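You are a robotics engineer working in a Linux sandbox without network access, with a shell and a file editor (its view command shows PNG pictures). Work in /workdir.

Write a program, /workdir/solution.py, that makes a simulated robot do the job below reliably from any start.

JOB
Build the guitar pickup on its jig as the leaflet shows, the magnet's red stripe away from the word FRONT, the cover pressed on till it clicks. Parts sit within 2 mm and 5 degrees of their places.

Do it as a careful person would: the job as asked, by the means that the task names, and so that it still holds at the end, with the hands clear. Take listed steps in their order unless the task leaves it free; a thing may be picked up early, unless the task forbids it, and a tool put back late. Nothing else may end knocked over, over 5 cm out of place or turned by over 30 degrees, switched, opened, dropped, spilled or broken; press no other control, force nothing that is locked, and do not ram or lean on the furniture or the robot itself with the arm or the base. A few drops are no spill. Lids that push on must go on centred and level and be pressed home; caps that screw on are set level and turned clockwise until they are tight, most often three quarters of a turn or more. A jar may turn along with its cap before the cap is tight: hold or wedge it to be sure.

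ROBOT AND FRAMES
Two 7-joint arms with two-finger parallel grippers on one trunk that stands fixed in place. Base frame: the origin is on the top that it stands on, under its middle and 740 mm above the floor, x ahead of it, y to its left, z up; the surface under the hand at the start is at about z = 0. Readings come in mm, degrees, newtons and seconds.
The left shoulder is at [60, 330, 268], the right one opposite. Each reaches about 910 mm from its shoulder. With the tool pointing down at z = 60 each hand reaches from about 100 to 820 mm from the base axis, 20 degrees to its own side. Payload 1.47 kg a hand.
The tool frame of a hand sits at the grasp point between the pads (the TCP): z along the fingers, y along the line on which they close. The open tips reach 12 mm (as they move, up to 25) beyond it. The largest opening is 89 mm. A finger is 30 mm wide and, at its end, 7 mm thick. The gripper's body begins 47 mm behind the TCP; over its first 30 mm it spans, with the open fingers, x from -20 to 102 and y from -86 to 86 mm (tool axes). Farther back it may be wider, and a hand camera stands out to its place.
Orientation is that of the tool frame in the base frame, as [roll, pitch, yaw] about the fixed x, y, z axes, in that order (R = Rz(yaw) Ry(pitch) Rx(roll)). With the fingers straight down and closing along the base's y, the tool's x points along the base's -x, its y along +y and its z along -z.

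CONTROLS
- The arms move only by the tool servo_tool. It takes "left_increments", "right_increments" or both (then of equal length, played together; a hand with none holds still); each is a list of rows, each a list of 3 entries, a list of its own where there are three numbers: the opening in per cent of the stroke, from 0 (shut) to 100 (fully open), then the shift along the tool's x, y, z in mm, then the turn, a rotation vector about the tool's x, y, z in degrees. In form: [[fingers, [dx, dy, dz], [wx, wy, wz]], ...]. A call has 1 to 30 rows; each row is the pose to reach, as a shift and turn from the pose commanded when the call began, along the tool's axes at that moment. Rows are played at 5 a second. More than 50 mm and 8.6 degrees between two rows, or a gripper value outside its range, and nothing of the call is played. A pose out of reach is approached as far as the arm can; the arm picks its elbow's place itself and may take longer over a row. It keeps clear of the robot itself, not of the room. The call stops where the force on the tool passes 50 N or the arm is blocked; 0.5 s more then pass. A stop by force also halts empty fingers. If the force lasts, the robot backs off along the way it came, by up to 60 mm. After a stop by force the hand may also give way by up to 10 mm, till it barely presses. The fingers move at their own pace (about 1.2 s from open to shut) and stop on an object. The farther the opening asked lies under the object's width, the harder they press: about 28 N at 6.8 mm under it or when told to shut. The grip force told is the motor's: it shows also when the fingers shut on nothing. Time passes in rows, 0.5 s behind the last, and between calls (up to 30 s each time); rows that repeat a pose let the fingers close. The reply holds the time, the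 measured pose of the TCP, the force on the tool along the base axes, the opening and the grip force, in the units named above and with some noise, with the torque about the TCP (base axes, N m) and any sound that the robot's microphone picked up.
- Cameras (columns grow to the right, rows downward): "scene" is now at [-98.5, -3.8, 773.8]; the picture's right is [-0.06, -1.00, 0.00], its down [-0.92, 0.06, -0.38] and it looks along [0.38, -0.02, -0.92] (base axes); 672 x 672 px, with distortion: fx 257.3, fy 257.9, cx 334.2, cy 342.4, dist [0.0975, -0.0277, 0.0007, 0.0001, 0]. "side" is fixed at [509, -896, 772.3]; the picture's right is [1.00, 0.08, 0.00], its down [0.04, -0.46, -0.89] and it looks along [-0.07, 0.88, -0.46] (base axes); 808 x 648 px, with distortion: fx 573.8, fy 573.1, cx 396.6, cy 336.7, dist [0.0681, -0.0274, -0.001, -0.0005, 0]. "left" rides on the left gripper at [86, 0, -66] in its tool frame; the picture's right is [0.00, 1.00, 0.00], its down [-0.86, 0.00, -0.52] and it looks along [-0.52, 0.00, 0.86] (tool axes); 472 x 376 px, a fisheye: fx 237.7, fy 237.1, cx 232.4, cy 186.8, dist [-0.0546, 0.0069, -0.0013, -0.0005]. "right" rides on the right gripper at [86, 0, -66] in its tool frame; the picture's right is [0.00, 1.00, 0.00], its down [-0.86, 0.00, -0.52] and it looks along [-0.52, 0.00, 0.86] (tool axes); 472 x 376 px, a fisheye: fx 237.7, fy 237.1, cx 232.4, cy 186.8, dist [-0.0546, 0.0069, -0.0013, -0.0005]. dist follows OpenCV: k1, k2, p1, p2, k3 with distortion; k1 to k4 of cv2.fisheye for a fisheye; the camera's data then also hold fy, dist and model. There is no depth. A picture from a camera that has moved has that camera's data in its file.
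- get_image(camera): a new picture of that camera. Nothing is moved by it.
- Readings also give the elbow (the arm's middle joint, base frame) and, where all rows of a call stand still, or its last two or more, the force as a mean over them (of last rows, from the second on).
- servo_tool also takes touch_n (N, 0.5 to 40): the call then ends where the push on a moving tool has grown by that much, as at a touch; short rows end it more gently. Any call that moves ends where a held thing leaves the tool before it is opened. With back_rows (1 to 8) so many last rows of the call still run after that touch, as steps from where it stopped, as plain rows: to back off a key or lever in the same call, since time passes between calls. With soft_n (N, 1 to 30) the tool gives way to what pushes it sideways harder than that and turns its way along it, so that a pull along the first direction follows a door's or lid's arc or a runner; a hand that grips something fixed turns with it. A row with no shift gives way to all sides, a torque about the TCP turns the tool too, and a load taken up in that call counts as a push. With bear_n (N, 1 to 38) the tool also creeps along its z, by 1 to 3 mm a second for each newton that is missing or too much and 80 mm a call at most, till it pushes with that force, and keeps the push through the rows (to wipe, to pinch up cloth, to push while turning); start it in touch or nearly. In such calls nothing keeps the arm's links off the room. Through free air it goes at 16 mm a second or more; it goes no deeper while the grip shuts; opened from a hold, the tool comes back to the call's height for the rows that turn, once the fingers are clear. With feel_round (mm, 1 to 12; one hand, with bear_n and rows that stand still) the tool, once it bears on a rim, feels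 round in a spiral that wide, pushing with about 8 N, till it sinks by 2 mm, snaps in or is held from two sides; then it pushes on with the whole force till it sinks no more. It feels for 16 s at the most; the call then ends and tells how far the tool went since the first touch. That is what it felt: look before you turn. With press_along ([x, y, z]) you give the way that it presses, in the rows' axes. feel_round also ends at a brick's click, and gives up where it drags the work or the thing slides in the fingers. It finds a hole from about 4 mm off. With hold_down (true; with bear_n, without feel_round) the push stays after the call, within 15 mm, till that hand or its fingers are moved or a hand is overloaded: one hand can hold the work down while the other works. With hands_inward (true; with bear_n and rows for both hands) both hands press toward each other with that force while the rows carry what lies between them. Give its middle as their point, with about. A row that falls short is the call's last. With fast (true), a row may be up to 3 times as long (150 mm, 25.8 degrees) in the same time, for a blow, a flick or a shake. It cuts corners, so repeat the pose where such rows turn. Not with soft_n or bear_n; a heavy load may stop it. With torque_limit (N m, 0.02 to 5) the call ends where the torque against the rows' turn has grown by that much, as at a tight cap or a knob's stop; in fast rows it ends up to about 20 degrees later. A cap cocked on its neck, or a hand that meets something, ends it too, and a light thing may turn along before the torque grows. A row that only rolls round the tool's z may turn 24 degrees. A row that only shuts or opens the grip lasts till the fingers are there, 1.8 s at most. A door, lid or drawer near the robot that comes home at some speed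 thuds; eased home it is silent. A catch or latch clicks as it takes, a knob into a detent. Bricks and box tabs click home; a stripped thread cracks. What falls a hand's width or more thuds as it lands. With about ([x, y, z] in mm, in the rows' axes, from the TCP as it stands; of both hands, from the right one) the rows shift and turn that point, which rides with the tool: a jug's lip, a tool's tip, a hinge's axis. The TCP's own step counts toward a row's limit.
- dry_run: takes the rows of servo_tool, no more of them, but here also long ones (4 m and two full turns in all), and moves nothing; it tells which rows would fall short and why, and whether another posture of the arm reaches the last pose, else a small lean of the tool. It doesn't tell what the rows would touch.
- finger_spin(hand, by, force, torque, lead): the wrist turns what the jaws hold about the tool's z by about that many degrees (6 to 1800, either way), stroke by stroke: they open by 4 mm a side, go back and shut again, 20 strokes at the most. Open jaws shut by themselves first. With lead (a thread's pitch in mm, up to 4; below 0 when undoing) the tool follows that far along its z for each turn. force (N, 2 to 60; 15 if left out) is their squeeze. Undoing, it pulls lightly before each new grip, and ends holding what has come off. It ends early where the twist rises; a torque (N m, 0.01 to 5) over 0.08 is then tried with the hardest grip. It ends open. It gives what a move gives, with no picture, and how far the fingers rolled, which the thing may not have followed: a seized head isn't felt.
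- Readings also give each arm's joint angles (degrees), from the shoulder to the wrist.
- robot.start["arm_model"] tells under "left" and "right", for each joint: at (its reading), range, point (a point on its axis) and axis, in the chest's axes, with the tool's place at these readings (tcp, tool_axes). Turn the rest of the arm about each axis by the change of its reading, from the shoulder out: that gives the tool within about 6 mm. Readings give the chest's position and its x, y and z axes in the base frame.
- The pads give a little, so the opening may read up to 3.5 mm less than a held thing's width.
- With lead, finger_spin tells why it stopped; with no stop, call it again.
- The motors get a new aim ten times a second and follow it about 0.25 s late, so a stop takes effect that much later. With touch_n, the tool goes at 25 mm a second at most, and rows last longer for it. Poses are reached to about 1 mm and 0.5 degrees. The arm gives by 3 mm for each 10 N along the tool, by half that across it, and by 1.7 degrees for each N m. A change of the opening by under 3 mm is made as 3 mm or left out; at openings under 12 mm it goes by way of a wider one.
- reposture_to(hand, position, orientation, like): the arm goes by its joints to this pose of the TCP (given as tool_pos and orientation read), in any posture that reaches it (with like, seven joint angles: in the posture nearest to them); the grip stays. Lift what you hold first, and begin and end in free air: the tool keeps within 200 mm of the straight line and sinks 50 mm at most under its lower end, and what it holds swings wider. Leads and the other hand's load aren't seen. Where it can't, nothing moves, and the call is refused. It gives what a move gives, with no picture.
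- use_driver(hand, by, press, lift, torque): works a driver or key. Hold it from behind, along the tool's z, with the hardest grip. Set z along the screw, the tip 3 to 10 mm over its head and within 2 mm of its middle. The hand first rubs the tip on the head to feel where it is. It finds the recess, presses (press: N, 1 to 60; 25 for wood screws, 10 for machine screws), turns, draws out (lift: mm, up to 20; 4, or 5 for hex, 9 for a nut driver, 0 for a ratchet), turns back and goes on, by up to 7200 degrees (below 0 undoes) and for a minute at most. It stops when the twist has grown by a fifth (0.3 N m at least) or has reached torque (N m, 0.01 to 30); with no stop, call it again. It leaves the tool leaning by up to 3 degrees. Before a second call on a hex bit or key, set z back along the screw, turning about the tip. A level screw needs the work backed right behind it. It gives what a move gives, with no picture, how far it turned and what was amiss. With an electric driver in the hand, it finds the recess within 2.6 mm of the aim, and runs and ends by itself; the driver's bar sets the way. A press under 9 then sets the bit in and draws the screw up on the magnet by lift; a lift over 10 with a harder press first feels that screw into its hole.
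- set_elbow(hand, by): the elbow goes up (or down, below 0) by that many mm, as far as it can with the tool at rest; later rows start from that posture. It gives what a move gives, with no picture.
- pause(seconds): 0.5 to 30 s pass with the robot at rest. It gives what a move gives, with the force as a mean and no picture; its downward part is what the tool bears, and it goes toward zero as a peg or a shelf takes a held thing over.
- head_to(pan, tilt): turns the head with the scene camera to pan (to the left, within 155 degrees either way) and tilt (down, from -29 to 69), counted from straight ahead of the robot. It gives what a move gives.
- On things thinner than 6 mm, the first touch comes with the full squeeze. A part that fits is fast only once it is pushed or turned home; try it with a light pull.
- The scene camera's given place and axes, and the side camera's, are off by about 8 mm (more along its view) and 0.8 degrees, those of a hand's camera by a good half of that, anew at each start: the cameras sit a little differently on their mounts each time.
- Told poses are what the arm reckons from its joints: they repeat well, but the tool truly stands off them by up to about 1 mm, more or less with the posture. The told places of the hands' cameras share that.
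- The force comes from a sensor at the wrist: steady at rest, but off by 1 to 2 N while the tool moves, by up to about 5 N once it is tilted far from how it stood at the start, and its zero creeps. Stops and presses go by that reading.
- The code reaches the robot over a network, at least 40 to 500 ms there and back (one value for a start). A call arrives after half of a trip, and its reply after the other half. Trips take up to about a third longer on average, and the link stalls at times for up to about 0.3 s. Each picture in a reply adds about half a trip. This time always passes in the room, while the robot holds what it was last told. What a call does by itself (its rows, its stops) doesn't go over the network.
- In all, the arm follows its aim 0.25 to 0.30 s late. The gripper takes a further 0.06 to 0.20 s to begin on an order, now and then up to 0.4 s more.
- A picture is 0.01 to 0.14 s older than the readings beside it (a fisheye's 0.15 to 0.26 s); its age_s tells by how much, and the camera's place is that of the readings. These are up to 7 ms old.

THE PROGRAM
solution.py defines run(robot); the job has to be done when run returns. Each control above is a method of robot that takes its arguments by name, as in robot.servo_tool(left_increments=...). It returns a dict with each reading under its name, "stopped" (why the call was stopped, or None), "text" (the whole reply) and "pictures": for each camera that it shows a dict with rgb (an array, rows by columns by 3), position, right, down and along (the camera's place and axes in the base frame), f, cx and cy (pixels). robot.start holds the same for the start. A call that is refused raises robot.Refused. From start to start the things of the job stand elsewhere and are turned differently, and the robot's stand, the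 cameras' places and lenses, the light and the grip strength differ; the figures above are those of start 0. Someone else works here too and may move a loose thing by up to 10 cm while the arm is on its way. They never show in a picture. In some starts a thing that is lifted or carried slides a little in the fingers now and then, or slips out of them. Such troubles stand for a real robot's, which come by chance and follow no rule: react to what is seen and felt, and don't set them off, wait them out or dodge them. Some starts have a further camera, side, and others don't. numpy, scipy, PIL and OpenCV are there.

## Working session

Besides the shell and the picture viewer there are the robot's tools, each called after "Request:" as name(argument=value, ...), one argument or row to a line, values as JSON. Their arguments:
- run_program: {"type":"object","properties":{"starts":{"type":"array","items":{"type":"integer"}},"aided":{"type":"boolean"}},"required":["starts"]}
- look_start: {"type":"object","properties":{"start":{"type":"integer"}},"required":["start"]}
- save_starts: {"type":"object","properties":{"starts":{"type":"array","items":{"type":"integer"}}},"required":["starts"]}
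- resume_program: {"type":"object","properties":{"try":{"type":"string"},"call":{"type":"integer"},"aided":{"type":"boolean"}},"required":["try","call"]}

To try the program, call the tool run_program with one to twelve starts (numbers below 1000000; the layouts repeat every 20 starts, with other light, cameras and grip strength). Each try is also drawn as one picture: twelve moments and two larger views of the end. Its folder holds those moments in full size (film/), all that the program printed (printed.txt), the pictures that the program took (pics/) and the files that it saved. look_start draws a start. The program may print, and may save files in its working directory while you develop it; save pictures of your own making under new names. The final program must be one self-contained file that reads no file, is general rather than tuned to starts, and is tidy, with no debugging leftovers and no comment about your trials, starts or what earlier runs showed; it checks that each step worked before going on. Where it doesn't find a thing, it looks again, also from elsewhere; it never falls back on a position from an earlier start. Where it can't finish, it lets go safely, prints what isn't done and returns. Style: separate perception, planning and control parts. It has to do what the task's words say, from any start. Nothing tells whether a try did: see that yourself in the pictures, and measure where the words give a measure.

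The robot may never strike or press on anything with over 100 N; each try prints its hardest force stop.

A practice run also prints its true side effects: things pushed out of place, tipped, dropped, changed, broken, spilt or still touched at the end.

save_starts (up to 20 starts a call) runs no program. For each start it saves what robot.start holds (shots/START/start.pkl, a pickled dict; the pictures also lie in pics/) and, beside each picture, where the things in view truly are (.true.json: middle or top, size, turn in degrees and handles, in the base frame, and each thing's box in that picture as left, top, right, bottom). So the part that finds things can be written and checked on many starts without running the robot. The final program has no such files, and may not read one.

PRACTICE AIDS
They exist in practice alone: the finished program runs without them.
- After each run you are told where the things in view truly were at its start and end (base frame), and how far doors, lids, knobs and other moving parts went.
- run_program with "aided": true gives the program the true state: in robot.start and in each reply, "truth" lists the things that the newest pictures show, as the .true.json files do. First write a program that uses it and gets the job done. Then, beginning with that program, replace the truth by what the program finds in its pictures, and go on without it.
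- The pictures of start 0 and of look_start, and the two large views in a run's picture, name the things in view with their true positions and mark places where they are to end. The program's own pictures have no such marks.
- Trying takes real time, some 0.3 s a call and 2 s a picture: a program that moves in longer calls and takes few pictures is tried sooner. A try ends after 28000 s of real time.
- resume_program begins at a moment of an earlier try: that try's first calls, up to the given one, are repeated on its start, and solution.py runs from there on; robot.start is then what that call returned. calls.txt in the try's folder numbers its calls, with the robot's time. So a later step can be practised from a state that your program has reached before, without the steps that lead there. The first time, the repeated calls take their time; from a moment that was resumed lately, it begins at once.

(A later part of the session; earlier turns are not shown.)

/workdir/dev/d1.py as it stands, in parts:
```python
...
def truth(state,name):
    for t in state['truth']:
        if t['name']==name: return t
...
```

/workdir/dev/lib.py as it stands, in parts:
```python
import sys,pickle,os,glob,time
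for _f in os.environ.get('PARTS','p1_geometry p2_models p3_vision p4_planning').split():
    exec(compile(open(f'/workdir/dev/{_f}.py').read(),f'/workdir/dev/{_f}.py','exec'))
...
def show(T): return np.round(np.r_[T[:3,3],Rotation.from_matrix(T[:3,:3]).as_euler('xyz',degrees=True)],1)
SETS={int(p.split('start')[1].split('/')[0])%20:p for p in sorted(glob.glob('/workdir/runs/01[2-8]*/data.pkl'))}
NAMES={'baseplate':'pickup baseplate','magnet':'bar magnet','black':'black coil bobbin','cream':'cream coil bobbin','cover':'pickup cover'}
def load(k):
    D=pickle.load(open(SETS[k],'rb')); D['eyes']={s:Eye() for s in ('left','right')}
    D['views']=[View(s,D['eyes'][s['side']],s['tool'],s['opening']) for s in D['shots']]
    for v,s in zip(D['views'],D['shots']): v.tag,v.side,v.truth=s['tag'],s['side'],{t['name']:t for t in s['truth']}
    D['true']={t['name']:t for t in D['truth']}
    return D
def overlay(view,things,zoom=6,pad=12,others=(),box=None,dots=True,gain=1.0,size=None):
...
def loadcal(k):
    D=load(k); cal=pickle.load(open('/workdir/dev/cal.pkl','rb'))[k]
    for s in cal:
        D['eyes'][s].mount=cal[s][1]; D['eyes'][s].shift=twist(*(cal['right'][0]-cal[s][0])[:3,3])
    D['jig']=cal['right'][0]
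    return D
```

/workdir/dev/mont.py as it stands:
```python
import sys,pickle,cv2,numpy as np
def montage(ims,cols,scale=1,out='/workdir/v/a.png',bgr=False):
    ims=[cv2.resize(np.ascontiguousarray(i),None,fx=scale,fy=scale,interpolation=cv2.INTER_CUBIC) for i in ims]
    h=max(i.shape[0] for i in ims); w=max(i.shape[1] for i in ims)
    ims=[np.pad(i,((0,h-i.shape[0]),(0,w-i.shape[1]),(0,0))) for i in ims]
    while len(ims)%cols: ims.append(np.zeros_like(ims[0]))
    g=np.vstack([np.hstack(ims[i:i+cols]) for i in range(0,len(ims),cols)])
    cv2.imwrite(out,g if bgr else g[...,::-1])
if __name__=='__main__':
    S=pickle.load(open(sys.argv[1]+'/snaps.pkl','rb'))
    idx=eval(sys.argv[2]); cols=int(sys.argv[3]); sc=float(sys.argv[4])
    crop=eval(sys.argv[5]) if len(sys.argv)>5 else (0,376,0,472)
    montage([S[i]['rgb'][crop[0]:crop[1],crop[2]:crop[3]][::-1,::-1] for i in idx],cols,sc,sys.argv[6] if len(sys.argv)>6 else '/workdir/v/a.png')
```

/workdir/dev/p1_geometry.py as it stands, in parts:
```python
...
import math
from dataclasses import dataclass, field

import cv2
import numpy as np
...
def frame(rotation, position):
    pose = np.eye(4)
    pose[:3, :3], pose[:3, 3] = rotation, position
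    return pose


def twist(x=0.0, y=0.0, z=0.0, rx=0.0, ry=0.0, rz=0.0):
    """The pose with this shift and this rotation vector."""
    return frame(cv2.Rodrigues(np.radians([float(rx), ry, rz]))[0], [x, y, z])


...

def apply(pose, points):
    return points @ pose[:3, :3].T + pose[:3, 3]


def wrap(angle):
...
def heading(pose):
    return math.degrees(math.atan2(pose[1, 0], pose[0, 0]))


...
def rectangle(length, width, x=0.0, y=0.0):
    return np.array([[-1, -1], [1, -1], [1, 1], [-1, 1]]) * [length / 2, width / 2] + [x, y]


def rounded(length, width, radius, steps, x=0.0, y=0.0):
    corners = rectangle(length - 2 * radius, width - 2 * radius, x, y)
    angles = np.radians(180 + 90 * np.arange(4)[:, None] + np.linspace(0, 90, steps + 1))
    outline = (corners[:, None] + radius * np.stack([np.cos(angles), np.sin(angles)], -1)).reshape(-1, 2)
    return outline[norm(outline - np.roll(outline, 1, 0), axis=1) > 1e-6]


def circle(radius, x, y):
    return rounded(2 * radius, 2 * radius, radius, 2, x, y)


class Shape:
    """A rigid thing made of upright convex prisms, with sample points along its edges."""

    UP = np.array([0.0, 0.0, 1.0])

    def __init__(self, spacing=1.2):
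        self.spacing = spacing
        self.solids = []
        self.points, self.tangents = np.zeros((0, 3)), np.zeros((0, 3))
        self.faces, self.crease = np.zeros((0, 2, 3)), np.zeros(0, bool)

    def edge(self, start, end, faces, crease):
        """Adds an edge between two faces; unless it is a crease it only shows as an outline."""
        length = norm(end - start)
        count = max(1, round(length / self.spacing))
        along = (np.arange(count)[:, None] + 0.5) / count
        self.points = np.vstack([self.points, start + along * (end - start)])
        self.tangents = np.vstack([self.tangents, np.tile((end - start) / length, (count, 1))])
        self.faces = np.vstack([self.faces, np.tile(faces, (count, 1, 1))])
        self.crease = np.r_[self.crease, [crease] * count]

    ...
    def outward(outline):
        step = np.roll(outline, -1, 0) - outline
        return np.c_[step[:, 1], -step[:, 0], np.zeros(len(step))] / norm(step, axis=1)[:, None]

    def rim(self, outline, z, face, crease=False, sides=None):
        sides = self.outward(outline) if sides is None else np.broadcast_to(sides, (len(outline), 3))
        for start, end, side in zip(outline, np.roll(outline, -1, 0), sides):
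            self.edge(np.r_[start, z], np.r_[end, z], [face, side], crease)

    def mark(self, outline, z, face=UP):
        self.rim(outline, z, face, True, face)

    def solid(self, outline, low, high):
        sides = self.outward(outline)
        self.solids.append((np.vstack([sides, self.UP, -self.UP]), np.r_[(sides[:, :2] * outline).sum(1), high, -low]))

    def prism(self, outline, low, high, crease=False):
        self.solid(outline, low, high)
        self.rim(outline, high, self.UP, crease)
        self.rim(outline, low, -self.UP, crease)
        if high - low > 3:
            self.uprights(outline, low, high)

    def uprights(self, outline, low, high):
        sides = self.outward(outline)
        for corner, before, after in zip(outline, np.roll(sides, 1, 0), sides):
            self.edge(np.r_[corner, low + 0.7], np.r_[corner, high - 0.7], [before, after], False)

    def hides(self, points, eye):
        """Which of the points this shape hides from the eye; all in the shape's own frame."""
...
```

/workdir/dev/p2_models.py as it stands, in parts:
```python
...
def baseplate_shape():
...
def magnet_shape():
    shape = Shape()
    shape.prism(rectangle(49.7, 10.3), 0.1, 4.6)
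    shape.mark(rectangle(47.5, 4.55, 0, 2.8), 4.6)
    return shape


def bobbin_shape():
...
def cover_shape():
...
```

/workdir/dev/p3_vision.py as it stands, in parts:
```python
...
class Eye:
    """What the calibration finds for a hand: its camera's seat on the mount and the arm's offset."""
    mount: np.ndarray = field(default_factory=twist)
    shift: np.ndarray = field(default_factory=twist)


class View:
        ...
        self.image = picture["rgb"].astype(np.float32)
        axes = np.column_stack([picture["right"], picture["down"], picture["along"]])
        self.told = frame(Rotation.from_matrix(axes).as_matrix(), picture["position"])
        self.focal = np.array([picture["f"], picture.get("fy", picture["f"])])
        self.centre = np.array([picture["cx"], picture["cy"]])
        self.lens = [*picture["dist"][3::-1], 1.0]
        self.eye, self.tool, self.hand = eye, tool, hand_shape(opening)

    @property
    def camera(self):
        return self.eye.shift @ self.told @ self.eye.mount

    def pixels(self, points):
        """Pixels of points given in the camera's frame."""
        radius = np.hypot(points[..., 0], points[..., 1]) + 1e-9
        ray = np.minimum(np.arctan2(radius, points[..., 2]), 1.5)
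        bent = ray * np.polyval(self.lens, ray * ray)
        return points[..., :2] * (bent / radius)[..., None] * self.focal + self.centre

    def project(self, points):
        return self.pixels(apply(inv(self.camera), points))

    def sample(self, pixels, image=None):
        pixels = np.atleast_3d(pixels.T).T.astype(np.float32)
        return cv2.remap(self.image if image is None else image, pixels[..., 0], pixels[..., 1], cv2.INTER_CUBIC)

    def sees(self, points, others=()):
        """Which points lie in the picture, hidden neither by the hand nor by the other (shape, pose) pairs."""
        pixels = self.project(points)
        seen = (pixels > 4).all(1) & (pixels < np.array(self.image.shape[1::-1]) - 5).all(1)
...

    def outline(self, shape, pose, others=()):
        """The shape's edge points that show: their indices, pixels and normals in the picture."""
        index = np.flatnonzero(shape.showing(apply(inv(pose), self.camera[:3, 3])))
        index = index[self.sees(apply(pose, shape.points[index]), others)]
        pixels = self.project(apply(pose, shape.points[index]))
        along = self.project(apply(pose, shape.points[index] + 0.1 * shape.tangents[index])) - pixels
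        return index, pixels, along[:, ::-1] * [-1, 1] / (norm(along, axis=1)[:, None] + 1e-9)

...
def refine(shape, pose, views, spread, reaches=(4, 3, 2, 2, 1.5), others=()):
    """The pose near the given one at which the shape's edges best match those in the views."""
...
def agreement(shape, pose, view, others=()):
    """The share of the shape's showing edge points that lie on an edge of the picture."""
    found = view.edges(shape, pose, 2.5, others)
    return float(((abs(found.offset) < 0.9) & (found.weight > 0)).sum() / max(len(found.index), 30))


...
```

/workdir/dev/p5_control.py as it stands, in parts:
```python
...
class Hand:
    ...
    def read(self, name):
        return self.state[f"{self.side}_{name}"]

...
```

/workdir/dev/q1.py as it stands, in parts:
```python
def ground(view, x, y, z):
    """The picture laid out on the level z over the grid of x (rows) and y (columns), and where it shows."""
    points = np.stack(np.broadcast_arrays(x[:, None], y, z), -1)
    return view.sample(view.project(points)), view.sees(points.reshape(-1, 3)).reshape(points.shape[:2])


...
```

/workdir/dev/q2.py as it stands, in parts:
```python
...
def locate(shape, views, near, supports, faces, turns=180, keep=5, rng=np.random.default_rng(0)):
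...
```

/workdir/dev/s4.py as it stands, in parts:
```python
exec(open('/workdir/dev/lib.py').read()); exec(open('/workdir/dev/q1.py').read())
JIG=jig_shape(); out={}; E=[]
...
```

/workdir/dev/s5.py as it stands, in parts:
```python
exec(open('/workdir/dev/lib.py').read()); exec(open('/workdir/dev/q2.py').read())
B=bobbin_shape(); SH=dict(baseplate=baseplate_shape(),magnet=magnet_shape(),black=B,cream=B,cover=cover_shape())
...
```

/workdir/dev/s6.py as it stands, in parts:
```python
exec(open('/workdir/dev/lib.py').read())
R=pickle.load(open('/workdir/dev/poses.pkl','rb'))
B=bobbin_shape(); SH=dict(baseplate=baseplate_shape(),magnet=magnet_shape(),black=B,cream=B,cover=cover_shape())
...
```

View /workdir/v/a.png

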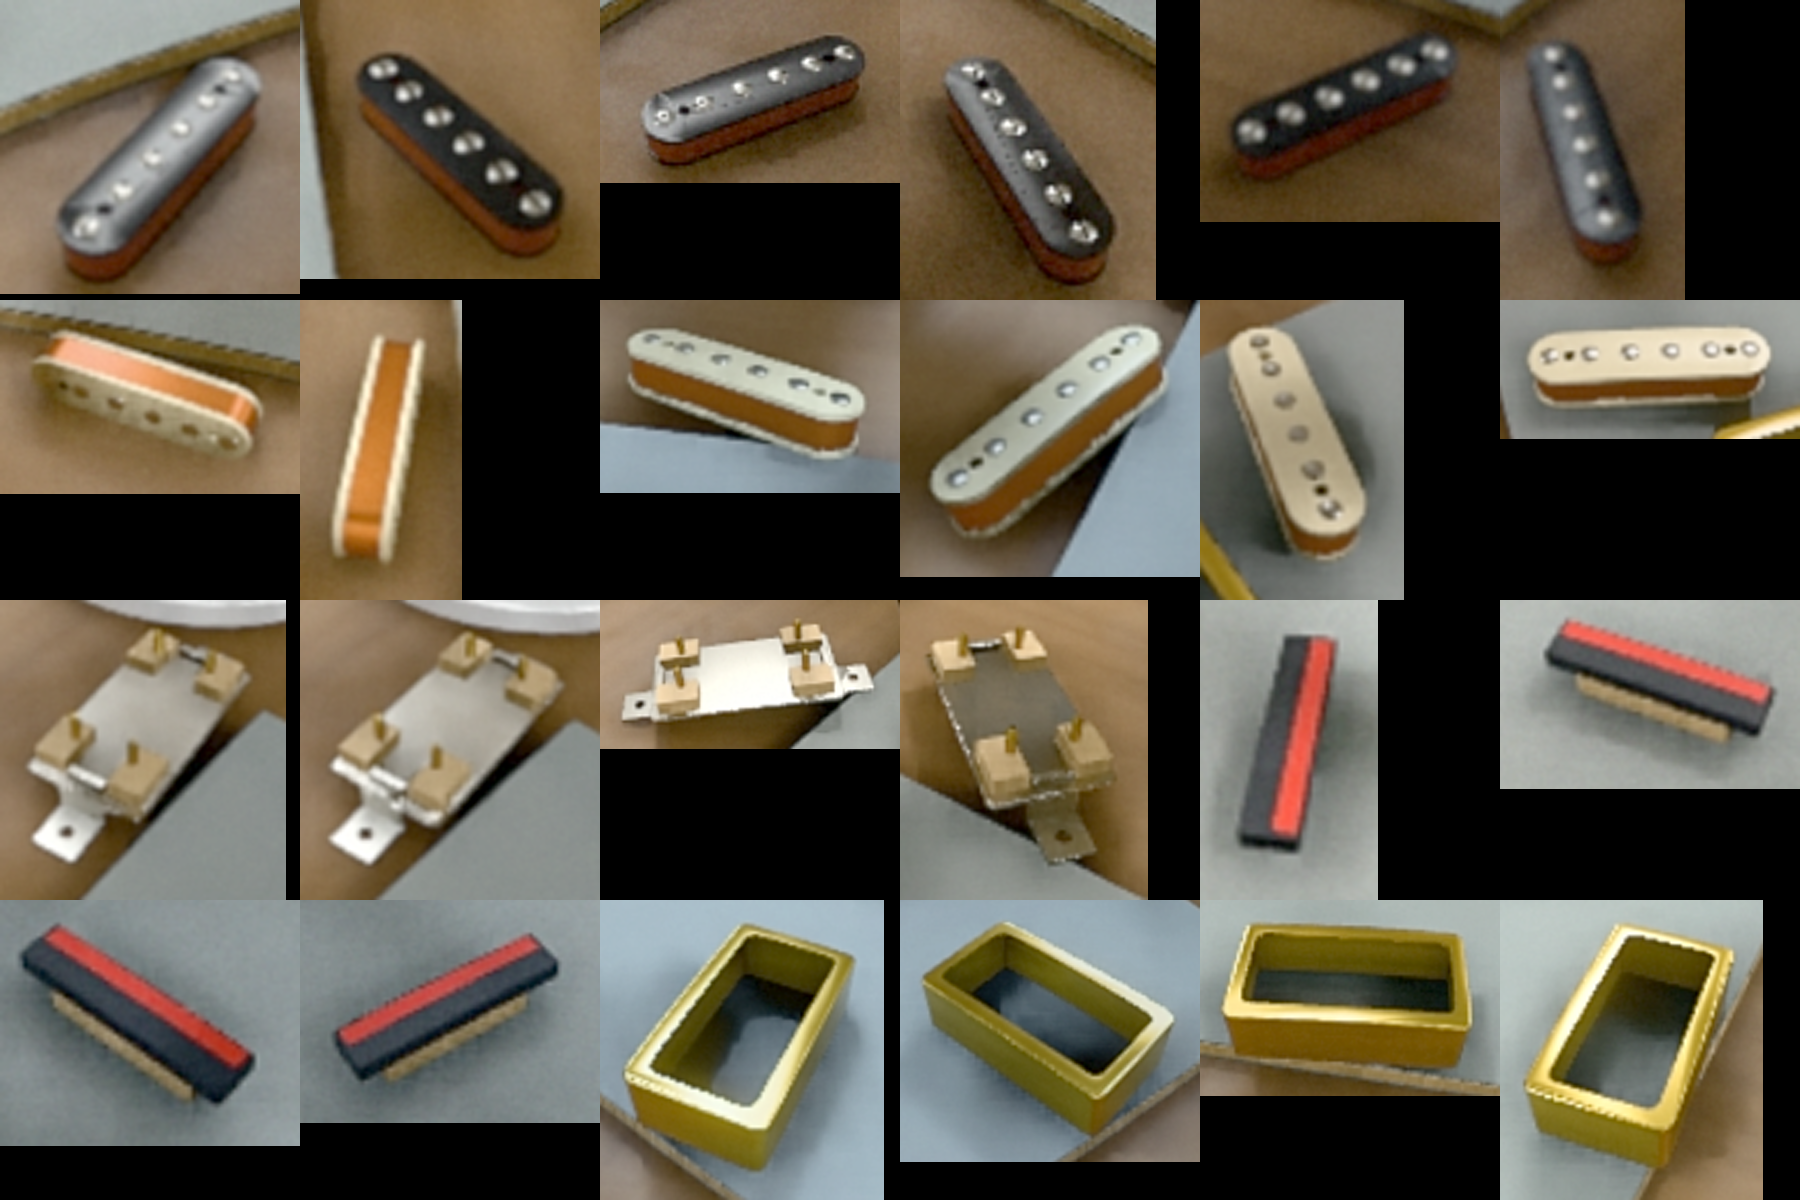

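```bash
cd /workdir; cat > dev/s7.py <<'E'
exec(open('/workdir/dev/lib.py').read()); exec(open('/workdir/dev/q2.py').read()); exec(open('/workdir/dev/q1.py').read())
B=bobbin_shape(); SH=dict(baseplate=baseplate_shape(),magnet=magnet_shape(),black=B,cream=B,cover=cover_shape())
FACES=[twist(rx=a) for a in (0,90,180,270)]
R={}; C={}
U=[0,0,1]
def P(xs,ys,zs,n): return [([x,y,z],n) for x in xs for y in ys for z in zs]
xs=(-20,-10,0,10,20)
coil=P(xs,[6.65],[5.4],[0,1,0])+P(xs,[-6.65],[5.4],[0,-1,0])
PT={'baseplate':{'wood':P([-24,-16,16,24],[-11.5,11.5],[14.2],U),'steel':P([-8,0,8],[-8,0,8],[9.3],U)},
'magnet':{'red':P(xs,[2.8],[4.6],U),'mblack':P(xs,[-2.6],[4.6],U)},
'black':{'black':P(xs,[-5,5],[10.6],U),'bcoil':coil},'cream':{'cream':P(xs,[-4.8,4.8],[10.6],U),'ccoil':coil},
'cover':{'goldtop':P(xs,[-15.4,15.4],[18.7],U),'gold':P(xs,[17.8],[5,13],[0,1,0])+P(xs,[-17.8],[5,13],[0,-1,0])+P([31.8],[-8,8],[5,13],[1,0,0])+P([-31.8],[-8,8],[5,13],[-1,0,0])}}
def feat(c): l=np.log(np.maximum(c,0)+0.04); return np.stack([l[...,1],l[...,0]-l[...,1],l[...,1]-l[...,2]],-1)
for k in sorted(SETS):
    D=loadcal(k); J=D['jig']; sup=[(twist(z=-9)@J,(420,220,9)),(J,(130,80,17))]; W={}
    for v in D['views'][:2]:
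        im,seen=ground(v,J[0,3]+np.arange(-100,100,4.),J[1,3]+np.arange(-200,200,4.),9); W[v.side]=np.median(im[seen],0)
        C.setdefault('board',[]).append(feat(im[seen][::20]/W[v.side]))
        im,seen=ground(v,J[0,3]+np.arange(-100,100,4.),J[1,3]+np.r_[np.arange(-290,-230,4.),np.arange(230,290,4.)],0); C.setdefault('table',[]).append(feat(im[seen][::5]/W[v.side]))
    print(k,W['left'].round(),W['right'].round(),end=' ')
    for n,N in NAMES.items():
        vs=[v for v in D['views'] if v.tag==N]; t=vs[-1].truth[N]; moved=False
        if norm(np.subtract(vs[0].truth.get(N,D['true'][N])['centre'],t['centre']))>3: vs=vs[1:]
        o=locate(SH[n],vs,np.array(t['centre']),sup,FACES[1::2] if (k,n)==(8,'cream') else FACES[:1],360 if n=='magnet' else 180)
        R[k,n]=Q=o[0][1]
        if n=='magnet' and heading(Q)<0: print('MAGFLIP'); R[k,n]=Q=Q@twist(rz=180)
        for v in vs:
            for c,L in PT[n].items():
                p=apply(Q,np.array([a for a,b in L],float)); nn=np.array([b for a,b in L])@Q[:3,:3].T; e=v.camera[:3,3]-p
                ok=((e*nn).sum(1)/norm(e,axis=1)>0.35)&v.sees(p)
                if ok.any(): C.setdefault(c,[]).append(feat(v.sample(v.project(p[ok]))[0]/W[v.side]))
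print()
for c,L in C.items():
    a=np.vstack(L); print(f'{c:8s}',len(a),*(np.percentile(a[:,i],[3,16,50,84,97]).round(2) for i in range(3)))
pickle.dump(R,open('/workdir/dev/poses.pkl','wb')); pickle.dump(C,open('/workdir/dev/colours.pkl','wb'))
D=loadcal(8); montage([overlay(v,[(B,R[8,'cream'])],size=220,dots=False,gain=1.2) for v in D['views'] if v.sees(R[8,'cream'][None,:3,3]).all()],8)
E
time python3 dev/s7.py
```

```text
0 [120. 142. 159.] [133. 140. 145.] 1 [125. 136. 145.] [128. 142. 153.] 2 [124. 134. 140.] [132. 141. 145.] 3 [117. 125. 131.] [109. 114. 121.] 4 [130. 135. 134.] [140. 148. 149.] 5 [133. 139. 136.] [146. 156. 155.] 6 [131. 132. 126.] [125. 125. 118.] 7 [127. 143. 147.] [151. 162. 164.] 8 [139. 145. 144.] [138. 146. 146.] 9 [112. 119. 122.] [124. 129. 131.] 10 [157. 168. 178.] [132. 148. 163.] 11 [118. 132. 137.] [127. 137. 143.] 13 [121. 129. 143.] [124. 129. 143.] 14 [106. 109. 108.] [127. 135. 136.] 15 [145. 153. 158.] [150. 160. 163.] 16 [136. 148. 149.] [142. 155. 157.] 17 [121. 128. 130.] [141. 145. 148.] 18 [ 91. 101. 111.] [100. 112. 123.] 19 [116. 126. 130.] [108. 125. 137.] 
board    9482 [-0.78 -0.2   0.04  0.15  0.29] [-0.55 -0.17 -0.01  0.01  0.23] [-0.34 -0.15  0.04  0.07  0.6 ]
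table    11124 [-0.76 -0.59 -0.38 -0.24 -0.11] [0.27 0.29 0.33 0.38 0.42] [0.26 0.32 0.39 0.57 0.74]
wood     304 [-0.55 -0.16  0.23  0.35  0.46] [0.19 0.21 0.22 0.26 0.36] [0.26 0.29 0.34 0.48 1.07]
steel    342 [-0.69 -0.31  0.13  0.51  0.73] [0.04 0.06 0.08 0.12 0.19] [0.04 0.06 0.1  0.2  0.44]
red      190 [-1.45 -1.24 -0.95 -0.75 -0.61] [1.19 1.31 1.43 1.56 1.78] [0.08 0.14 0.24 0.39 0.72]
mblack   190 [-1.75 -1.43 -1.11 -0.89 -0.81] [-0.13 -0.07 -0.03  0.01  0.11] [-0.18 -0.11 -0.05 -0.01  0.06]
black    370 [-2.62 -2.24 -1.48 -0.61 -0.22] [-0.2  -0.05  0.02  0.08  0.23] [-0.22 -0.05  0.02  0.18  0.44]
bcoil    99 [-2.59 -2.27 -1.83 -1.56 -1.22] [0.73 0.85 1.   1.22 1.49] [0.54 0.74 1.1  1.47 1.65]
cream    360 [0.09 0.3  0.47 0.58 0.66] [0.04 0.1  0.11 0.13 0.15] [0.15 0.2  0.23 0.26 0.31]
ccoil    117 [-1.62 -1.43 -1.18 -0.9  -0.32] [0.46 0.66 0.75 0.9  0.98] [0.54 1.1  1.56 1.77 1.96]
goldtop  380 [-0.56 -0.36  0.05  0.45  0.64] [0.1  0.2  0.27 0.31 0.34] [0.23 0.52 1.09 1.77 2.18]
gold     257 [-1.08 -0.92 -0.72 -0.56 -0.43] [0.21 0.23 0.25 0.35 0.54] [1.37 1.71 1.94 2.17 2.33]
real	0m50.814s
user	0m50.839s
sys	0m0.152s
```

View /workdir/v/a.png

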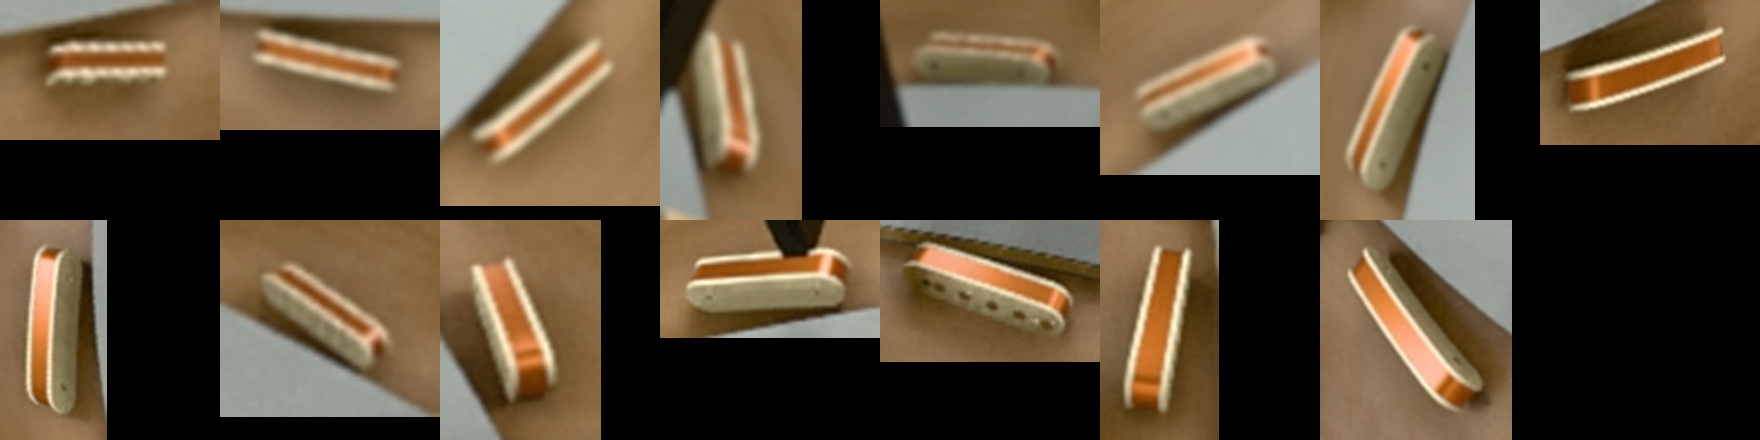

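```bash
cd /workdir; python3 - <<'E'
s=open('dev/p1_geometry.py').read()
s=s.replace('''from dataclasses import dataclass, field
''','''from dataclasses import dataclass, field
from functools import cached_property
''')
s=s.replace('''def apply(pose, points):
    return points @ pose[:3, :3].T + pose[:3, 3]
''','''def apply(pose, points):
    """The points carried by a pose, or by each of a stack of poses."""
    return points @ pose[..., :3, :3].swapaxes(-1, -2) + (pose[:3, 3] if pose.ndim == 2 else pose[:, None, :3, 3])
''')
s=s.replace('''    """A rigid thing made of upright convex prisms, with sample points along its edges."""''','''    """A rigid thing made of upright convex prisms, with sample points along its edges and on its colours."""''')
s=s.replace('''        self.solids = []
''','''        self.solids, self.boxes, self.patches = [], np.zeros((0, 2, 3)), {}
''')
s=s.replace('''    def edge(self, start''','''    @property
    def bounds(self):
        return np.array([self.boxes[:, 0].min(0), self.boxes[:, 1].max(0)])

    @property
    def middle(self):
        return self.bounds.mean(0)

    def paint(self, colour, xs, ys, zs, face):
        """Notes the colour at a grid of points on a face."""
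        patch = np.array([[point, face] for point in itertools.product(xs, ys, zs)], float)
        self.patches[colour] = np.vstack([self.patches.get(colour, patch[:0]), patch])

    def edge(self, start''')
s=s.replace('''np.r_[(sides[:, :2] * outline).sum(1), high, -low]))
''','''np.r_[(sides[:, :2] * outline).sum(1), high, -low]))
        self.boxes = np.vstack([self.boxes, [[[*outline.min(0), low], [*outline.max(0), high]]]])
''')
open('dev/p1_geometry.py','w').write(s)
E
cat > dev/p2_models.py <<'E'

# ======================================================================================== the things
# Each frame has x along the thing, z up and its origin under the middle. The jig's FRONT is at its -y.

BOARD_TOP = 9.0
JIG_BODY, JIG_PAD = 18.0, 26.0
PLATE_TOP, SPACER_TOP, PIN_TOP = 9.3, 14.2, 21.4
PIN_X, PIN_Y = 19.2, 7.9
BOBBIN_TOP = 10.6
LEAFLET_SLOPE = 33.0
SIGNS = (-1, 1)
UP = Shape.UP
ALONG = (-20, -10, 0, 10, 20)

# Mean and spread of log green, log red/green and log green/blue, with the grey board as the unit.
COLOURS = {
    "wood": ((0.25, 0.23, 0.35), (0.25, 0.05, 0.15)),
    "red": ((-0.95, 1.40, 0.25), (0.45, 0.35, 0.35)),
    "black": ((-1.70, 0.00, 0.00), (0.70, 0.20, 0.30)),
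    "copper": ((-1.30, 0.85, 1.20), (0.80, 0.25, 0.60)),
    "cream": ((0.42, 0.11, 0.23), (0.30, 0.05, 0.09)),
    "gold": ((-0.40, 0.27, 1.75), (0.60, 0.12, 0.50)),
}


def board_shape():
    shape = Shape(6.0)
    shape.solid(rectangle(420, 220), 0, BOARD_TOP)
    shape.mark(rectangle(420, 220), BOARD_TOP)
    return shape


def jig_shape():
    shape = Shape(2.5)
    shape.prism(rectangle(129.4, 79.2), 0.25, JIG_BODY - 1.1, crease=True)
    shape.solid(rectangle(48, 26.2), JIG_BODY - 1.1, JIG_PAD - 0.6)
    shape.rim(rectangle(48, 26.2), JIG_PAD - 0.6, UP, crease=True)
    return shape


def baseplate_shape():
    shape = Shape()
    shape.prism(rounded(59.9, 31.9, 2.5, 2), 8, PLATE_TOP)
    for end in SIGNS:
        shape.prism(rectangle(13, 12, 35.95 * end), 0, 1.2)
        shape.solid(rectangle(1.2, 12, 29.4 * end), 0, PLATE_TOP)
        for side in SIGNS:
            shape.prism(rectangle(13.05, 8.8, 20.5 * end, 10.2 * side), PLATE_TOP, SPACER_TOP, crease=True)
            shape.prism(circle(1.1, PIN_X * end, PIN_Y * side), SPACER_TOP, PIN_TOP - 1.4)
            shape.paint("wood", (16 * end, 24 * end), (8 * side, 12 * side), [SPACER_TOP], UP)
            shape.paint("wood", (17 * end, 24 * end), [14.6 * side], [SPACER_TOP - 2.2], (0, side, 0))
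    return shape


def magnet_shape():
    shape = Shape()
    shape.prism(rectangle(49.7, 10.3), 0.1, 4.6)
    shape.mark(rectangle(47.5, 4.55, 0, 2.8), 4.6)
    shape.paint("red", ALONG, [2.8], [4.6], UP)
    shape.paint("black", ALONG, [-2.6], [4.6], UP)
    shape.paint("black", ALONG, (-2.6, 2.6), [0.1], -UP)
    for side in SIGNS:
        shape.paint("black", ALONG, [5.15 * side], [2.2], (0, side, 0))
    return shape


def bobbin_shape(colour):
    shape = Shape()
    flange, coil = rounded(58, 15.1, 7.55, 6), rounded(56.2, 13.3, 6.65, 6)
    shape.prism(flange, 0, 1.3)
    shape.prism(coil, 1.3, BOBBIN_TOP - 1)
    shape.prism(flange, BOBBIN_TOP - 1, BOBBIN_TOP)
    for pole in range(6):
        shape.mark(circle(2.4, 9.6 * (pole - 2.5), 0), BOBBIN_TOP + 0.4)
    shape.paint(colour, ALONG, (-4.8, 4.8), [BOBBIN_TOP], UP)
    shape.paint(colour, ALONG, (-4.8, 4.8), [0], -UP)
    for side in SIGNS:
        shape.paint("copper", ALONG, [6.65 * side], [5.4], (0, side, 0))
    return shape


def cover_shape():
    shape = Shape(1.5)
    outside, inside, window = rounded(63.6, 35.6, 3.3, 3), rounded(61.1, 32.9, 2, 2), rounded(55.2, 26.3, 3, 3)
    shape.rim(outside, 18.3, UP)
    shape.rim(outside, 0.2, -UP)
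    shape.uprights(outside, 0, 18.5)
    shape.rim(window, 18.75, UP, True, -Shape.outward(window))
    shape.rim(inside, 0, -UP, False, -Shape.outward(inside))
    for side in SIGNS:
        shape.solid(rectangle(59, 1.2, 0, 17.1 * side), 0.3, 18.3)
        shape.solid(rectangle(1, 31, 31.2 * side, 0), 0.3, 18.3)
        shape.solid(rectangle(59, 4.4, 0, 15.4 * side), 17.6, 18.3)
        shape.solid(rectangle(4, 31, 29.6 * side, 0), 17.6, 18.3)
        shape.paint("gold", ALONG, [15.4 * side], [18.7], UP)
        shape.paint("gold", ALONG, [17.8 * side], (5, 13), (0, side, 0))
        shape.paint("gold", [31.8 * side], (-8, 8), (5, 13), (side, 0, 0))
    return shape


def tip_reach(opening):
    """How far the finger tips lie beyond the TCP; they swing on an arc as they close."""
    return math.sqrt(52.0 ** 2 - (opening / 2 - 10) ** 2) - 26.5


def hand_boxes(opening):
    """The hand as boxes (low corner, high corner) in the tool frame."""
    tip, pad = tip_reach(opening), opening / 2
    boxes = [((-26, -58, -80), (26, 58, -47)), ((-39, -58, -125), (39, 58, -80)), ((-45, -45, -290), (45, 45, -125)),
             ((-63, -20, -122), (-39, 20, -78)), ((66, -17, -100), (103, 17, -55)), ((39, -7, -125), (70, 7, -85))]
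    finger = [((-15, pad, tip - 44), (15, pad + 7, tip)), ((-9, pad + 7, tip - 44), (9, pad + 15, tip - 10)),
              ((-15, pad, -47), (15, pad + 26, tip - 40)), ((-9, pad, -85), (9, max(62, pad + 42), -42))]
    for (x0, y0, z0), (x1, y1, z1) in finger:
        boxes += [((x0, y0, z0), (x1, y1, z1)), ((x0, -y1, z0), (x1, -y0, z1))]
    return np.array(boxes, float)


def hand_shape(opening, margin=1.0):
    """What of the hand can hide things from its own camera."""
    shape = Shape()
    for low, high in hand_boxes(opening):
        if high[0] < 40:
            shape.solid(rectangle(*(high - low + 2 * margin)[:2], *(high + low)[:2] / 2), low[2], high[2] + margin)
    return shape


BOARD, JIG = board_shape(), jig_shape()
MAST = np.array([[(-100, -50, 0), (52, 50, 55)], [(-100, -28, 55), (78, 28, 100)], [(-100, -22, 100), (30, 22, 700)]], float)
TABLE = np.array([[(-500, -900, -100), (900, 900, 0)]], float)
E
python3 - <<'E'
s=open('/workdir/dev/p3_vision.py').read()
s=s.replace('''    """What the calibration finds for a hand: its camera's seat on the mount and the arm's offset."""
    mount: np.ndarray = field(default_factory=twist)
    shift: np.ndarray = field(default_factory=twist)
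''','''    """What the calibration finds for a hand: its camera's seat, the arm's offset and the look of grey."""
    mount: np.ndarray = field(default_factory=twist)
    shift: np.ndarray = field(default_factory=twist)
    grey: np.ndarray = field(default_factory=lambda: np.full(3, 130.0))
''')
s=s.replace('''    def pixels(self, points):''','''    @cached_property
    def tones(self):
        logs = np.log(self.image / self.eye.grey + 0.04).astype(np.float32)
        return np.dstack([logs[..., 1], logs[..., 0] - logs[..., 1], logs[..., 1] - logs[..., 2]])

    @cached_property
    def tints(self):
        """For each colour, how like it each pixel is."""
        return {name: np.exp(-0.5 * (((self.tones - mean) / spread) ** 2).sum(2)).astype(np.float32)
                for name, (mean, spread) in COLOURS.items()}

    @cached_property
    def ridges(self):
        """Edge strength times the cosine and sine of twice the edge's direction, at three blurs."""
        soft = cv2.GaussianBlur(260 * np.sqrt(self.image / self.eye.grey).astype(np.float32), None, 0.6)
        dx, dy = cv2.Sobel(soft, -1, 1, 0, scale=1 / 8), cv2.Sobel(soft, -1, 0, 1, scale=1 / 8)
        doubled = np.dstack([(dx * dx - dy * dy).sum(2), 2 * (dx * dy).sum(2)])
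        doubled /= norm(doubled, axis=2, keepdims=True) + 200
        return [cv2.GaussianBlur(doubled, None, blur) for blur in (0.7, 1.2, 2.0)]

    def pixels(self, points):''')
s=s.replace('''    def outline(self''','''    def ground(self, image, x, y, z, others=()):
        """An image of this view laid out on the level z over x (rows) and y (columns), and where it shows."""
        points = np.stack(np.broadcast_arrays(x[:, None], y, z), -1)
        seen = self.sees(points.reshape(-1, 3), others).reshape(points.shape[:2])
        return self.sample(self.project(points), image), seen

    def outline(self''')
open('/workdir/dev/p3_vision.py','w').write(s)
E
cat > dev/p3b_search.py <<'E'

def find_jig(views):
    """The jig is the blue block whose edges fit best; its FRONT is the long side with the white letters."""
    x, y = np.arange(60.0, 520, 2), np.arange(-330.0, 330, 2)
    best, found = 0.45, None
    for view in views:
        tones, seen = view.ground(view.tones, x, y, BOARD_TOP + JIG_BODY)
        blue = (seen & (tones[..., 1] < -0.35) & (tones[..., 2] < -0.15)).astype(np.uint8)
        for contour in cv2.findContours(blue, cv2.RETR_EXTERNAL, cv2.CHAIN_APPROX_NONE)[0]:
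            (column, row), (across, along), angle = cv2.minAreaRect(contour)
            if 50 < max(across, along) < 85 and 30 < min(across, along) < 60:
                pose = twist(x[0] + 2 * row, y[0] + 2 * column, BOARD_TOP, rz=90 * (across > along) - angle)
                pose = refine(JIG, pose, [view], [10, 10, 0.01, 0.01, 0.01, 8], (8, 6, 4, 3, 2, 2))
                if agreement(JIG, pose, view) > best:
                    best = agreement(JIG, pose, view)
                    found = max(pose, pose @ twist(rz=180), key=lambda turned: lettering(view, turned))
    return found


def lettering(view, jig):
    band = np.array([(x, y, JIG_BODY - 1) for x in range(-30, 31, 2) for y in range(-35, -20, 2)])
    return view.sample(view.project(apply(jig, band)))[..., 0].mean()


def board_grey(view, jig):
    """The colour that the grey board around the jig has in this camera."""
    x, y = jig[0, 3] + np.arange(-80, 80, 4.0), jig[1, 3] + np.arange(-170, 170, 4.0)
    image, seen = view.ground(view.image, x, y, BOARD_TOP, [(JIG, jig)])
    return np.median(image[seen], 0)


def find_board(views, jig):
    start = twist(*jig[:2, 3], jig[2, 3] - BOARD_TOP, rz=heading(jig))
    return refine(BOARD, start, views, [30, 30, 0.01, 0.01, 0.01, 5], (12, 8, 5, 3, 2), [(JIG, jig)])


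def find_leaflet(views, board):
    """The pose of the middle of the leaflet's foot and its width, from where paper follows wood; or None."""
    x, y = np.arange(board[0, 3] + 118, 640, 3), np.arange(-450.0, 450, 3)
    foot = []
    for view in views:
        tones, seen = view.ground(view.tones, x, y, 0)
        paper = (seen & (tones[..., 1] < 0.17) & (tones[..., 0] > -0.8)).astype(np.uint8)
        paper = cv2.morphologyEx(paper, cv2.MORPH_OPEN, np.ones((3, 15), np.uint8))
        foot += [(x[row], y[column]) for column, row in enumerate(paper.argmax(0)) if row > 1 and seen[row - 2, column]]
    if len(foot) < 40:
        return None
    foot = np.array(foot)
    lines = [(slope, offset) for slope in np.arange(-0.5, 0.5, 0.01) for offset in np.arange(x[0] - 80, x[-1], 2)]
    on_line = max((abs(foot[:, 0] - slope * foot[:, 1] - offset) < 3 for slope, offset in lines), key=np.sum)
    slope, offset = np.polyfit(foot[on_line, 1], foot[on_line, 0], 1)
    first, last = np.percentile(foot[on_line, 1], [0.5, 99.5])
    middle = (first + last) / 2
    return twist(slope * middle + offset, middle, rz=-90 - math.degrees(math.atan(slope))), last - first


def likeness(view, shape, pose, poses, blur, others):
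    """How well edges and colours of the picture fit each of the poses, which all lie near the given one."""
    in_camera = inv(view.camera) @ poses
    showing = view.outline(shape, pose, others)[0]
    if len(showing) < 12:
        return np.zeros(len(poses))
    index = showing[::len(showing) // 130 + 1]
    pixels = view.pixels(apply(in_camera, shape.points[index]))
    x, y = np.moveaxis(view.pixels(apply(in_camera, shape.points[index] + 0.1 * shape.tangents[index])) - pixels, 2, 0)
    ridge = view.sample(pixels, view.ridges[blur])
    fit = ((y * y - x * x) * ridge[..., 0] - 2 * x * y * ridge[..., 1]) / (x * x + y * y + 1e-9)
    edges = (fit.mean(1) - (0.17, 0.12, 0.08)[blur]) * 2.5 * len(showing) / len(shape.points)
    return edges + 0.5 * colouring(view, shape, pose, poses, others)


def colouring(view, shape, pose, poses, others=()):
    """How well the shape's colours show where each of the poses would put them."""
    eye, found = apply(inv(pose), view.camera[:3, 3]), [np.zeros((len(poses), 1))]
    for colour, patch in shape.patches.items():
        points, faces = patch[:, 0], patch[:, 1]
        shown = ((eye - points) * faces).sum(1) > 0.3 * norm(eye - points, axis=1)
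        shown &= ~shape.hides(points, eye) & view.sees(apply(pose, points), others)
        if shown.any():
            found.append(view.sample(view.project(apply(poses, points[shown])), view.tints[colour]))
    return np.hstack(found).mean(1)


def hover(shape, poses, supports):
    """How high the shape floats, in each pose, over the table and the (shape, pose) pairs that lie on it."""
    points = apply(poses, shape.points[::3])
    floor = np.zeros(points.shape[:2])
    for support, pose in supports:
        local = apply(inv(pose), points)
        for low, high in support.boxes:
            over = ((local[..., :2] > low[:2]) & (local[..., :2] < high[:2])).all(2)
            floor = np.maximum(floor, over * (pose[2, 3] + high[2]))
    return (points[..., 2] - floor).min(1)


def locate(shape, views, near, supports, others=(), faces=(0, 90, 180, 270)):
    """The best pose of a shape that lies, on any of its long faces, within some 15 mm of a point."""
    centre, random = twist(*shape.middle), np.random.default_rng(0)

    def best(pose, poses, blur):
        poses[:, 2, 3] -= np.minimum(hover(shape, poses, supports) + 0.5, 0)
        merit = np.mean([likeness(view, shape, pose, poses, blur, others) for view in views], 0)
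        merit -= 0.002 * (poses @ centre)[:, 2, 3]
        return merit.max(), poses[merit.argmax()]

    def climb(pose):
        for size, blur in ((1, 2), (1, 2), (0.7, 2), (0.5, 1), (0.35, 1), (0.25, 1), (0.15, 1)):
            steps = size * random.normal(size=(160, 6)) * (random.random((160, 6)) < 0.6) * [2, 2, 3, 10, 4, 5]
            steps[0] = 0
            turns = np.tile(np.eye(4), (len(steps), 1, 1))
            turns[:, :3, :3] = Rotation.from_rotvec(steps[:, 3:], degrees=True).as_matrix()
            poses = pose @ centre @ turns @ inv(centre)
            poses[:, :3, 3] += steps[:, :3]
            pose = best(pose, poses, blur)[1]
        pose = refine(shape, pose, views, [2, 2, 2, 5, 5, 5], (2, 2, 1.5), others)
        return best(pose, pose[None].copy(), 0)

    shifts = np.array([twist(x, y) for x in range(-15, 16, 3) for y in range(-15, 16, 3)])
    starts = []
    for face in faces:
        tried = []
        for yaw in range(0, 180, 12):
            poses = shifts @ twist(*near[:2], rz=yaw) @ twist(rx=face) @ inv(centre)
            poses[:, 2, 3] -= hover(shape, poses, supports)
            tried.append(best(poses[len(poses) // 2].copy(), poses, 2))
        starts += [pose for _, pose in sorted(tried, key=first, reverse=True)[:3 if face == 0 else 1]]
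    pose = max(map(climb, starts), key=first)[1]
    flips = [pose @ centre @ twist(rx=roll) @ twist(rz=yaw) @ inv(centre) for roll in (0, 180) for yaw in (0, 180)]
    return max(map(climb, flips), key=first)


def first(entry):
    return entry[0]


def spots(shape, views, others, count=4):
    """Places on the table where the shape's colours show in the views, the likeliest first."""
    x, y = np.arange(40.0, 560, 3), np.arange(-360.0, 360, 3)
    evidence = np.ones((len(x), len(y)))
    laid = [view.ground(np.dstack([view.tints[colour] for colour in shape.patches] * 2), x, y, 14, others) for view in views]
    total = sum(tints * seen[..., None] for tints, seen in laid) / (sum(seen for _, seen in laid) + 0.7)[..., None]
    evidence = cv2.GaussianBlur(np.maximum(total, 0), None, 5).prod(2)
    found = []
    for _ in range(count):
        row, column = np.unravel_index(evidence.argmax(), evidence.shape)
        found.append(np.array([x[row], y[column]]))
        evidence[np.hypot(x[:, None] - x[row], y - y[column]) < 35] = -1
    return found
E
sed -i "s/'p1_geometry p2_models p3_vision p4_planning'/'p1_geometry p2_models p3_vision p3b_search p4_planning'/" dev/lib.py
cat >> dev/lib.py <<'E'
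SH=dict(baseplate=baseplate_shape(),magnet=magnet_shape(),black=bobbin_shape('black'),cream=bobbin_shape('cream'),cover=cover_shape())
def loadfull(k):
    D=loadcal(k); J=D['jig']
    for v in D['views'][:2]: v.eye.grey=board_grey(v,J)
    D['wide']=[v for v in D['views'] if v.tag=='over' or v.tool[2,3]>150]
    D['board']=find_board(D['wide'],J); D['sup']=[(BOARD,D['board']),(JIG,J)]
    return D
E
cat > dev/s8.py <<'E'
exec(open('/workdir/dev/lib.py').read()); ims=[]
for k in sorted(SETS):
    j=find_jig(load(k)['views'][:2]); D=loadfull(k); t=D['true']['guitar pickup leaflet']
    F=twist(*t['centre'][:2],rz=t['yaw'])@twist(y=-96); L,w=find_leaflet(D['wide'],D['board'])
    print(k,'jig',show(inv(D['jig'])@j)[[0,1,5]],'board',show(inv(D['jig'])@D['board'])[[0,1,5]],'leaf',show(inv(F)@L)[[0,1,5]],round(w))
    P=F@twist(rx=-33); pts=apply(P,np.stack(np.broadcast_arrays(np.arange(0,215,1.),0,np.arange(150,0,-1.)[:,None]),-1).astype(float))
    v=max(D['views'],key=lambda v:v.sees(pts[40:120:4,115:200:4].reshape(-1,3)).mean()**3/norm(v.camera[:3,3]-pts[75,160]))
    ims.append(np.clip(v.sample(v.project(pts)),0,255).astype(np.uint8))
montage(ims,7,1.2)
E
time python3 dev/s8.py
```

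```text
0 jig [ 2.5 -7.7  0.5] board [ 0.2 -0.1  0.2] leaf [ 2.2  4.9 -0.1] 426
1 jig [10.4 -6.6 -0.2] board [-0.1  0.   0.1] leaf [-4.6  3.4 -0.2] 417
2 jig [ 1.9 -6.  -0.8] board [ 0.3  0.  -0. ] leaf [-0.2  3.9  0.2] 423
3 jig [-1.2 -2.3 -0.3] board [-0.1 -0.1  0.3] leaf [10.   4.7  0.6] 402
4 jig [1.9 3.4 0.7] board [ 0.1 -0.  -0.1] leaf [-0.3  4.6  0.3] 429
5 jig [-1.4 -5.8 -0.1] board [ 0.2 -0.  -0. ] leaf [ 1.5  3.2 -0.5] 422
6 jig [-1.4 -1.6 -0.1] board [ 0.1  0.  -0. ] leaf [ 0.8  5.4 -0.3] 426
7 jig [3.  4.8 0.6] board [ 0.2 -0.2  0.1] leaf [-8.6  4.3  0.3] 397
8 jig [ 0.5 -1.4 -0.2] board [-0.3 -0.4  0.1] leaf [-1.4  2.1 -0.2] 424
9 jig [-0.8 -1.3  0.1] board [ 0.1 -0.2  0.2] leaf [2.4 2.4 0.7] 423
10 jig [-2.1 -0.7  0.8] board [0.1 0.1 0.1] leaf [1.6 4.5 0.3] 426
11 jig [ 4.1 -5.7  0.2] board [-0.2  0.   0. ] leaf [-1.   6.8  0.3] 423
13 jig [ 4.4 -2.4 -0.2] board [ 0.2 -0.2 -0.2] leaf [1.  5.  0.7] 427
14 jig [ 1.4 -1.5 -0.1] board [ 0.3 -0.1  0.1] leaf [-1.1  3.3  0.3] 423
15 jig [ 4.5 -0.7 -0.4] board [0.1 0.1 0.1] leaf [0.7 3.4 0.3] 429
16 jig [-1.  -0.2  0.2] board [-0.2 -0.2  0.2] leaf [2.6 5.6 0.1] 426
17 jig [ 3.2 -4.9 -0. ] board [-0.2 -0.2  0.4] leaf [-5.6  4.1 -0.1] 426
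18 jig [ 1.1 -4.2 -0.8] board [ 0.1 -0.1  0.2] leaf [-2.5  4.5 -0.2] 423
19 jig [-2.9 -1.4  0.2] board [-0.2 -0.1  0.1] leaf [-0.5  4.6  0.2] 423
real	0m14.927s
user	0m21.467s
sys	0m0.338s
```

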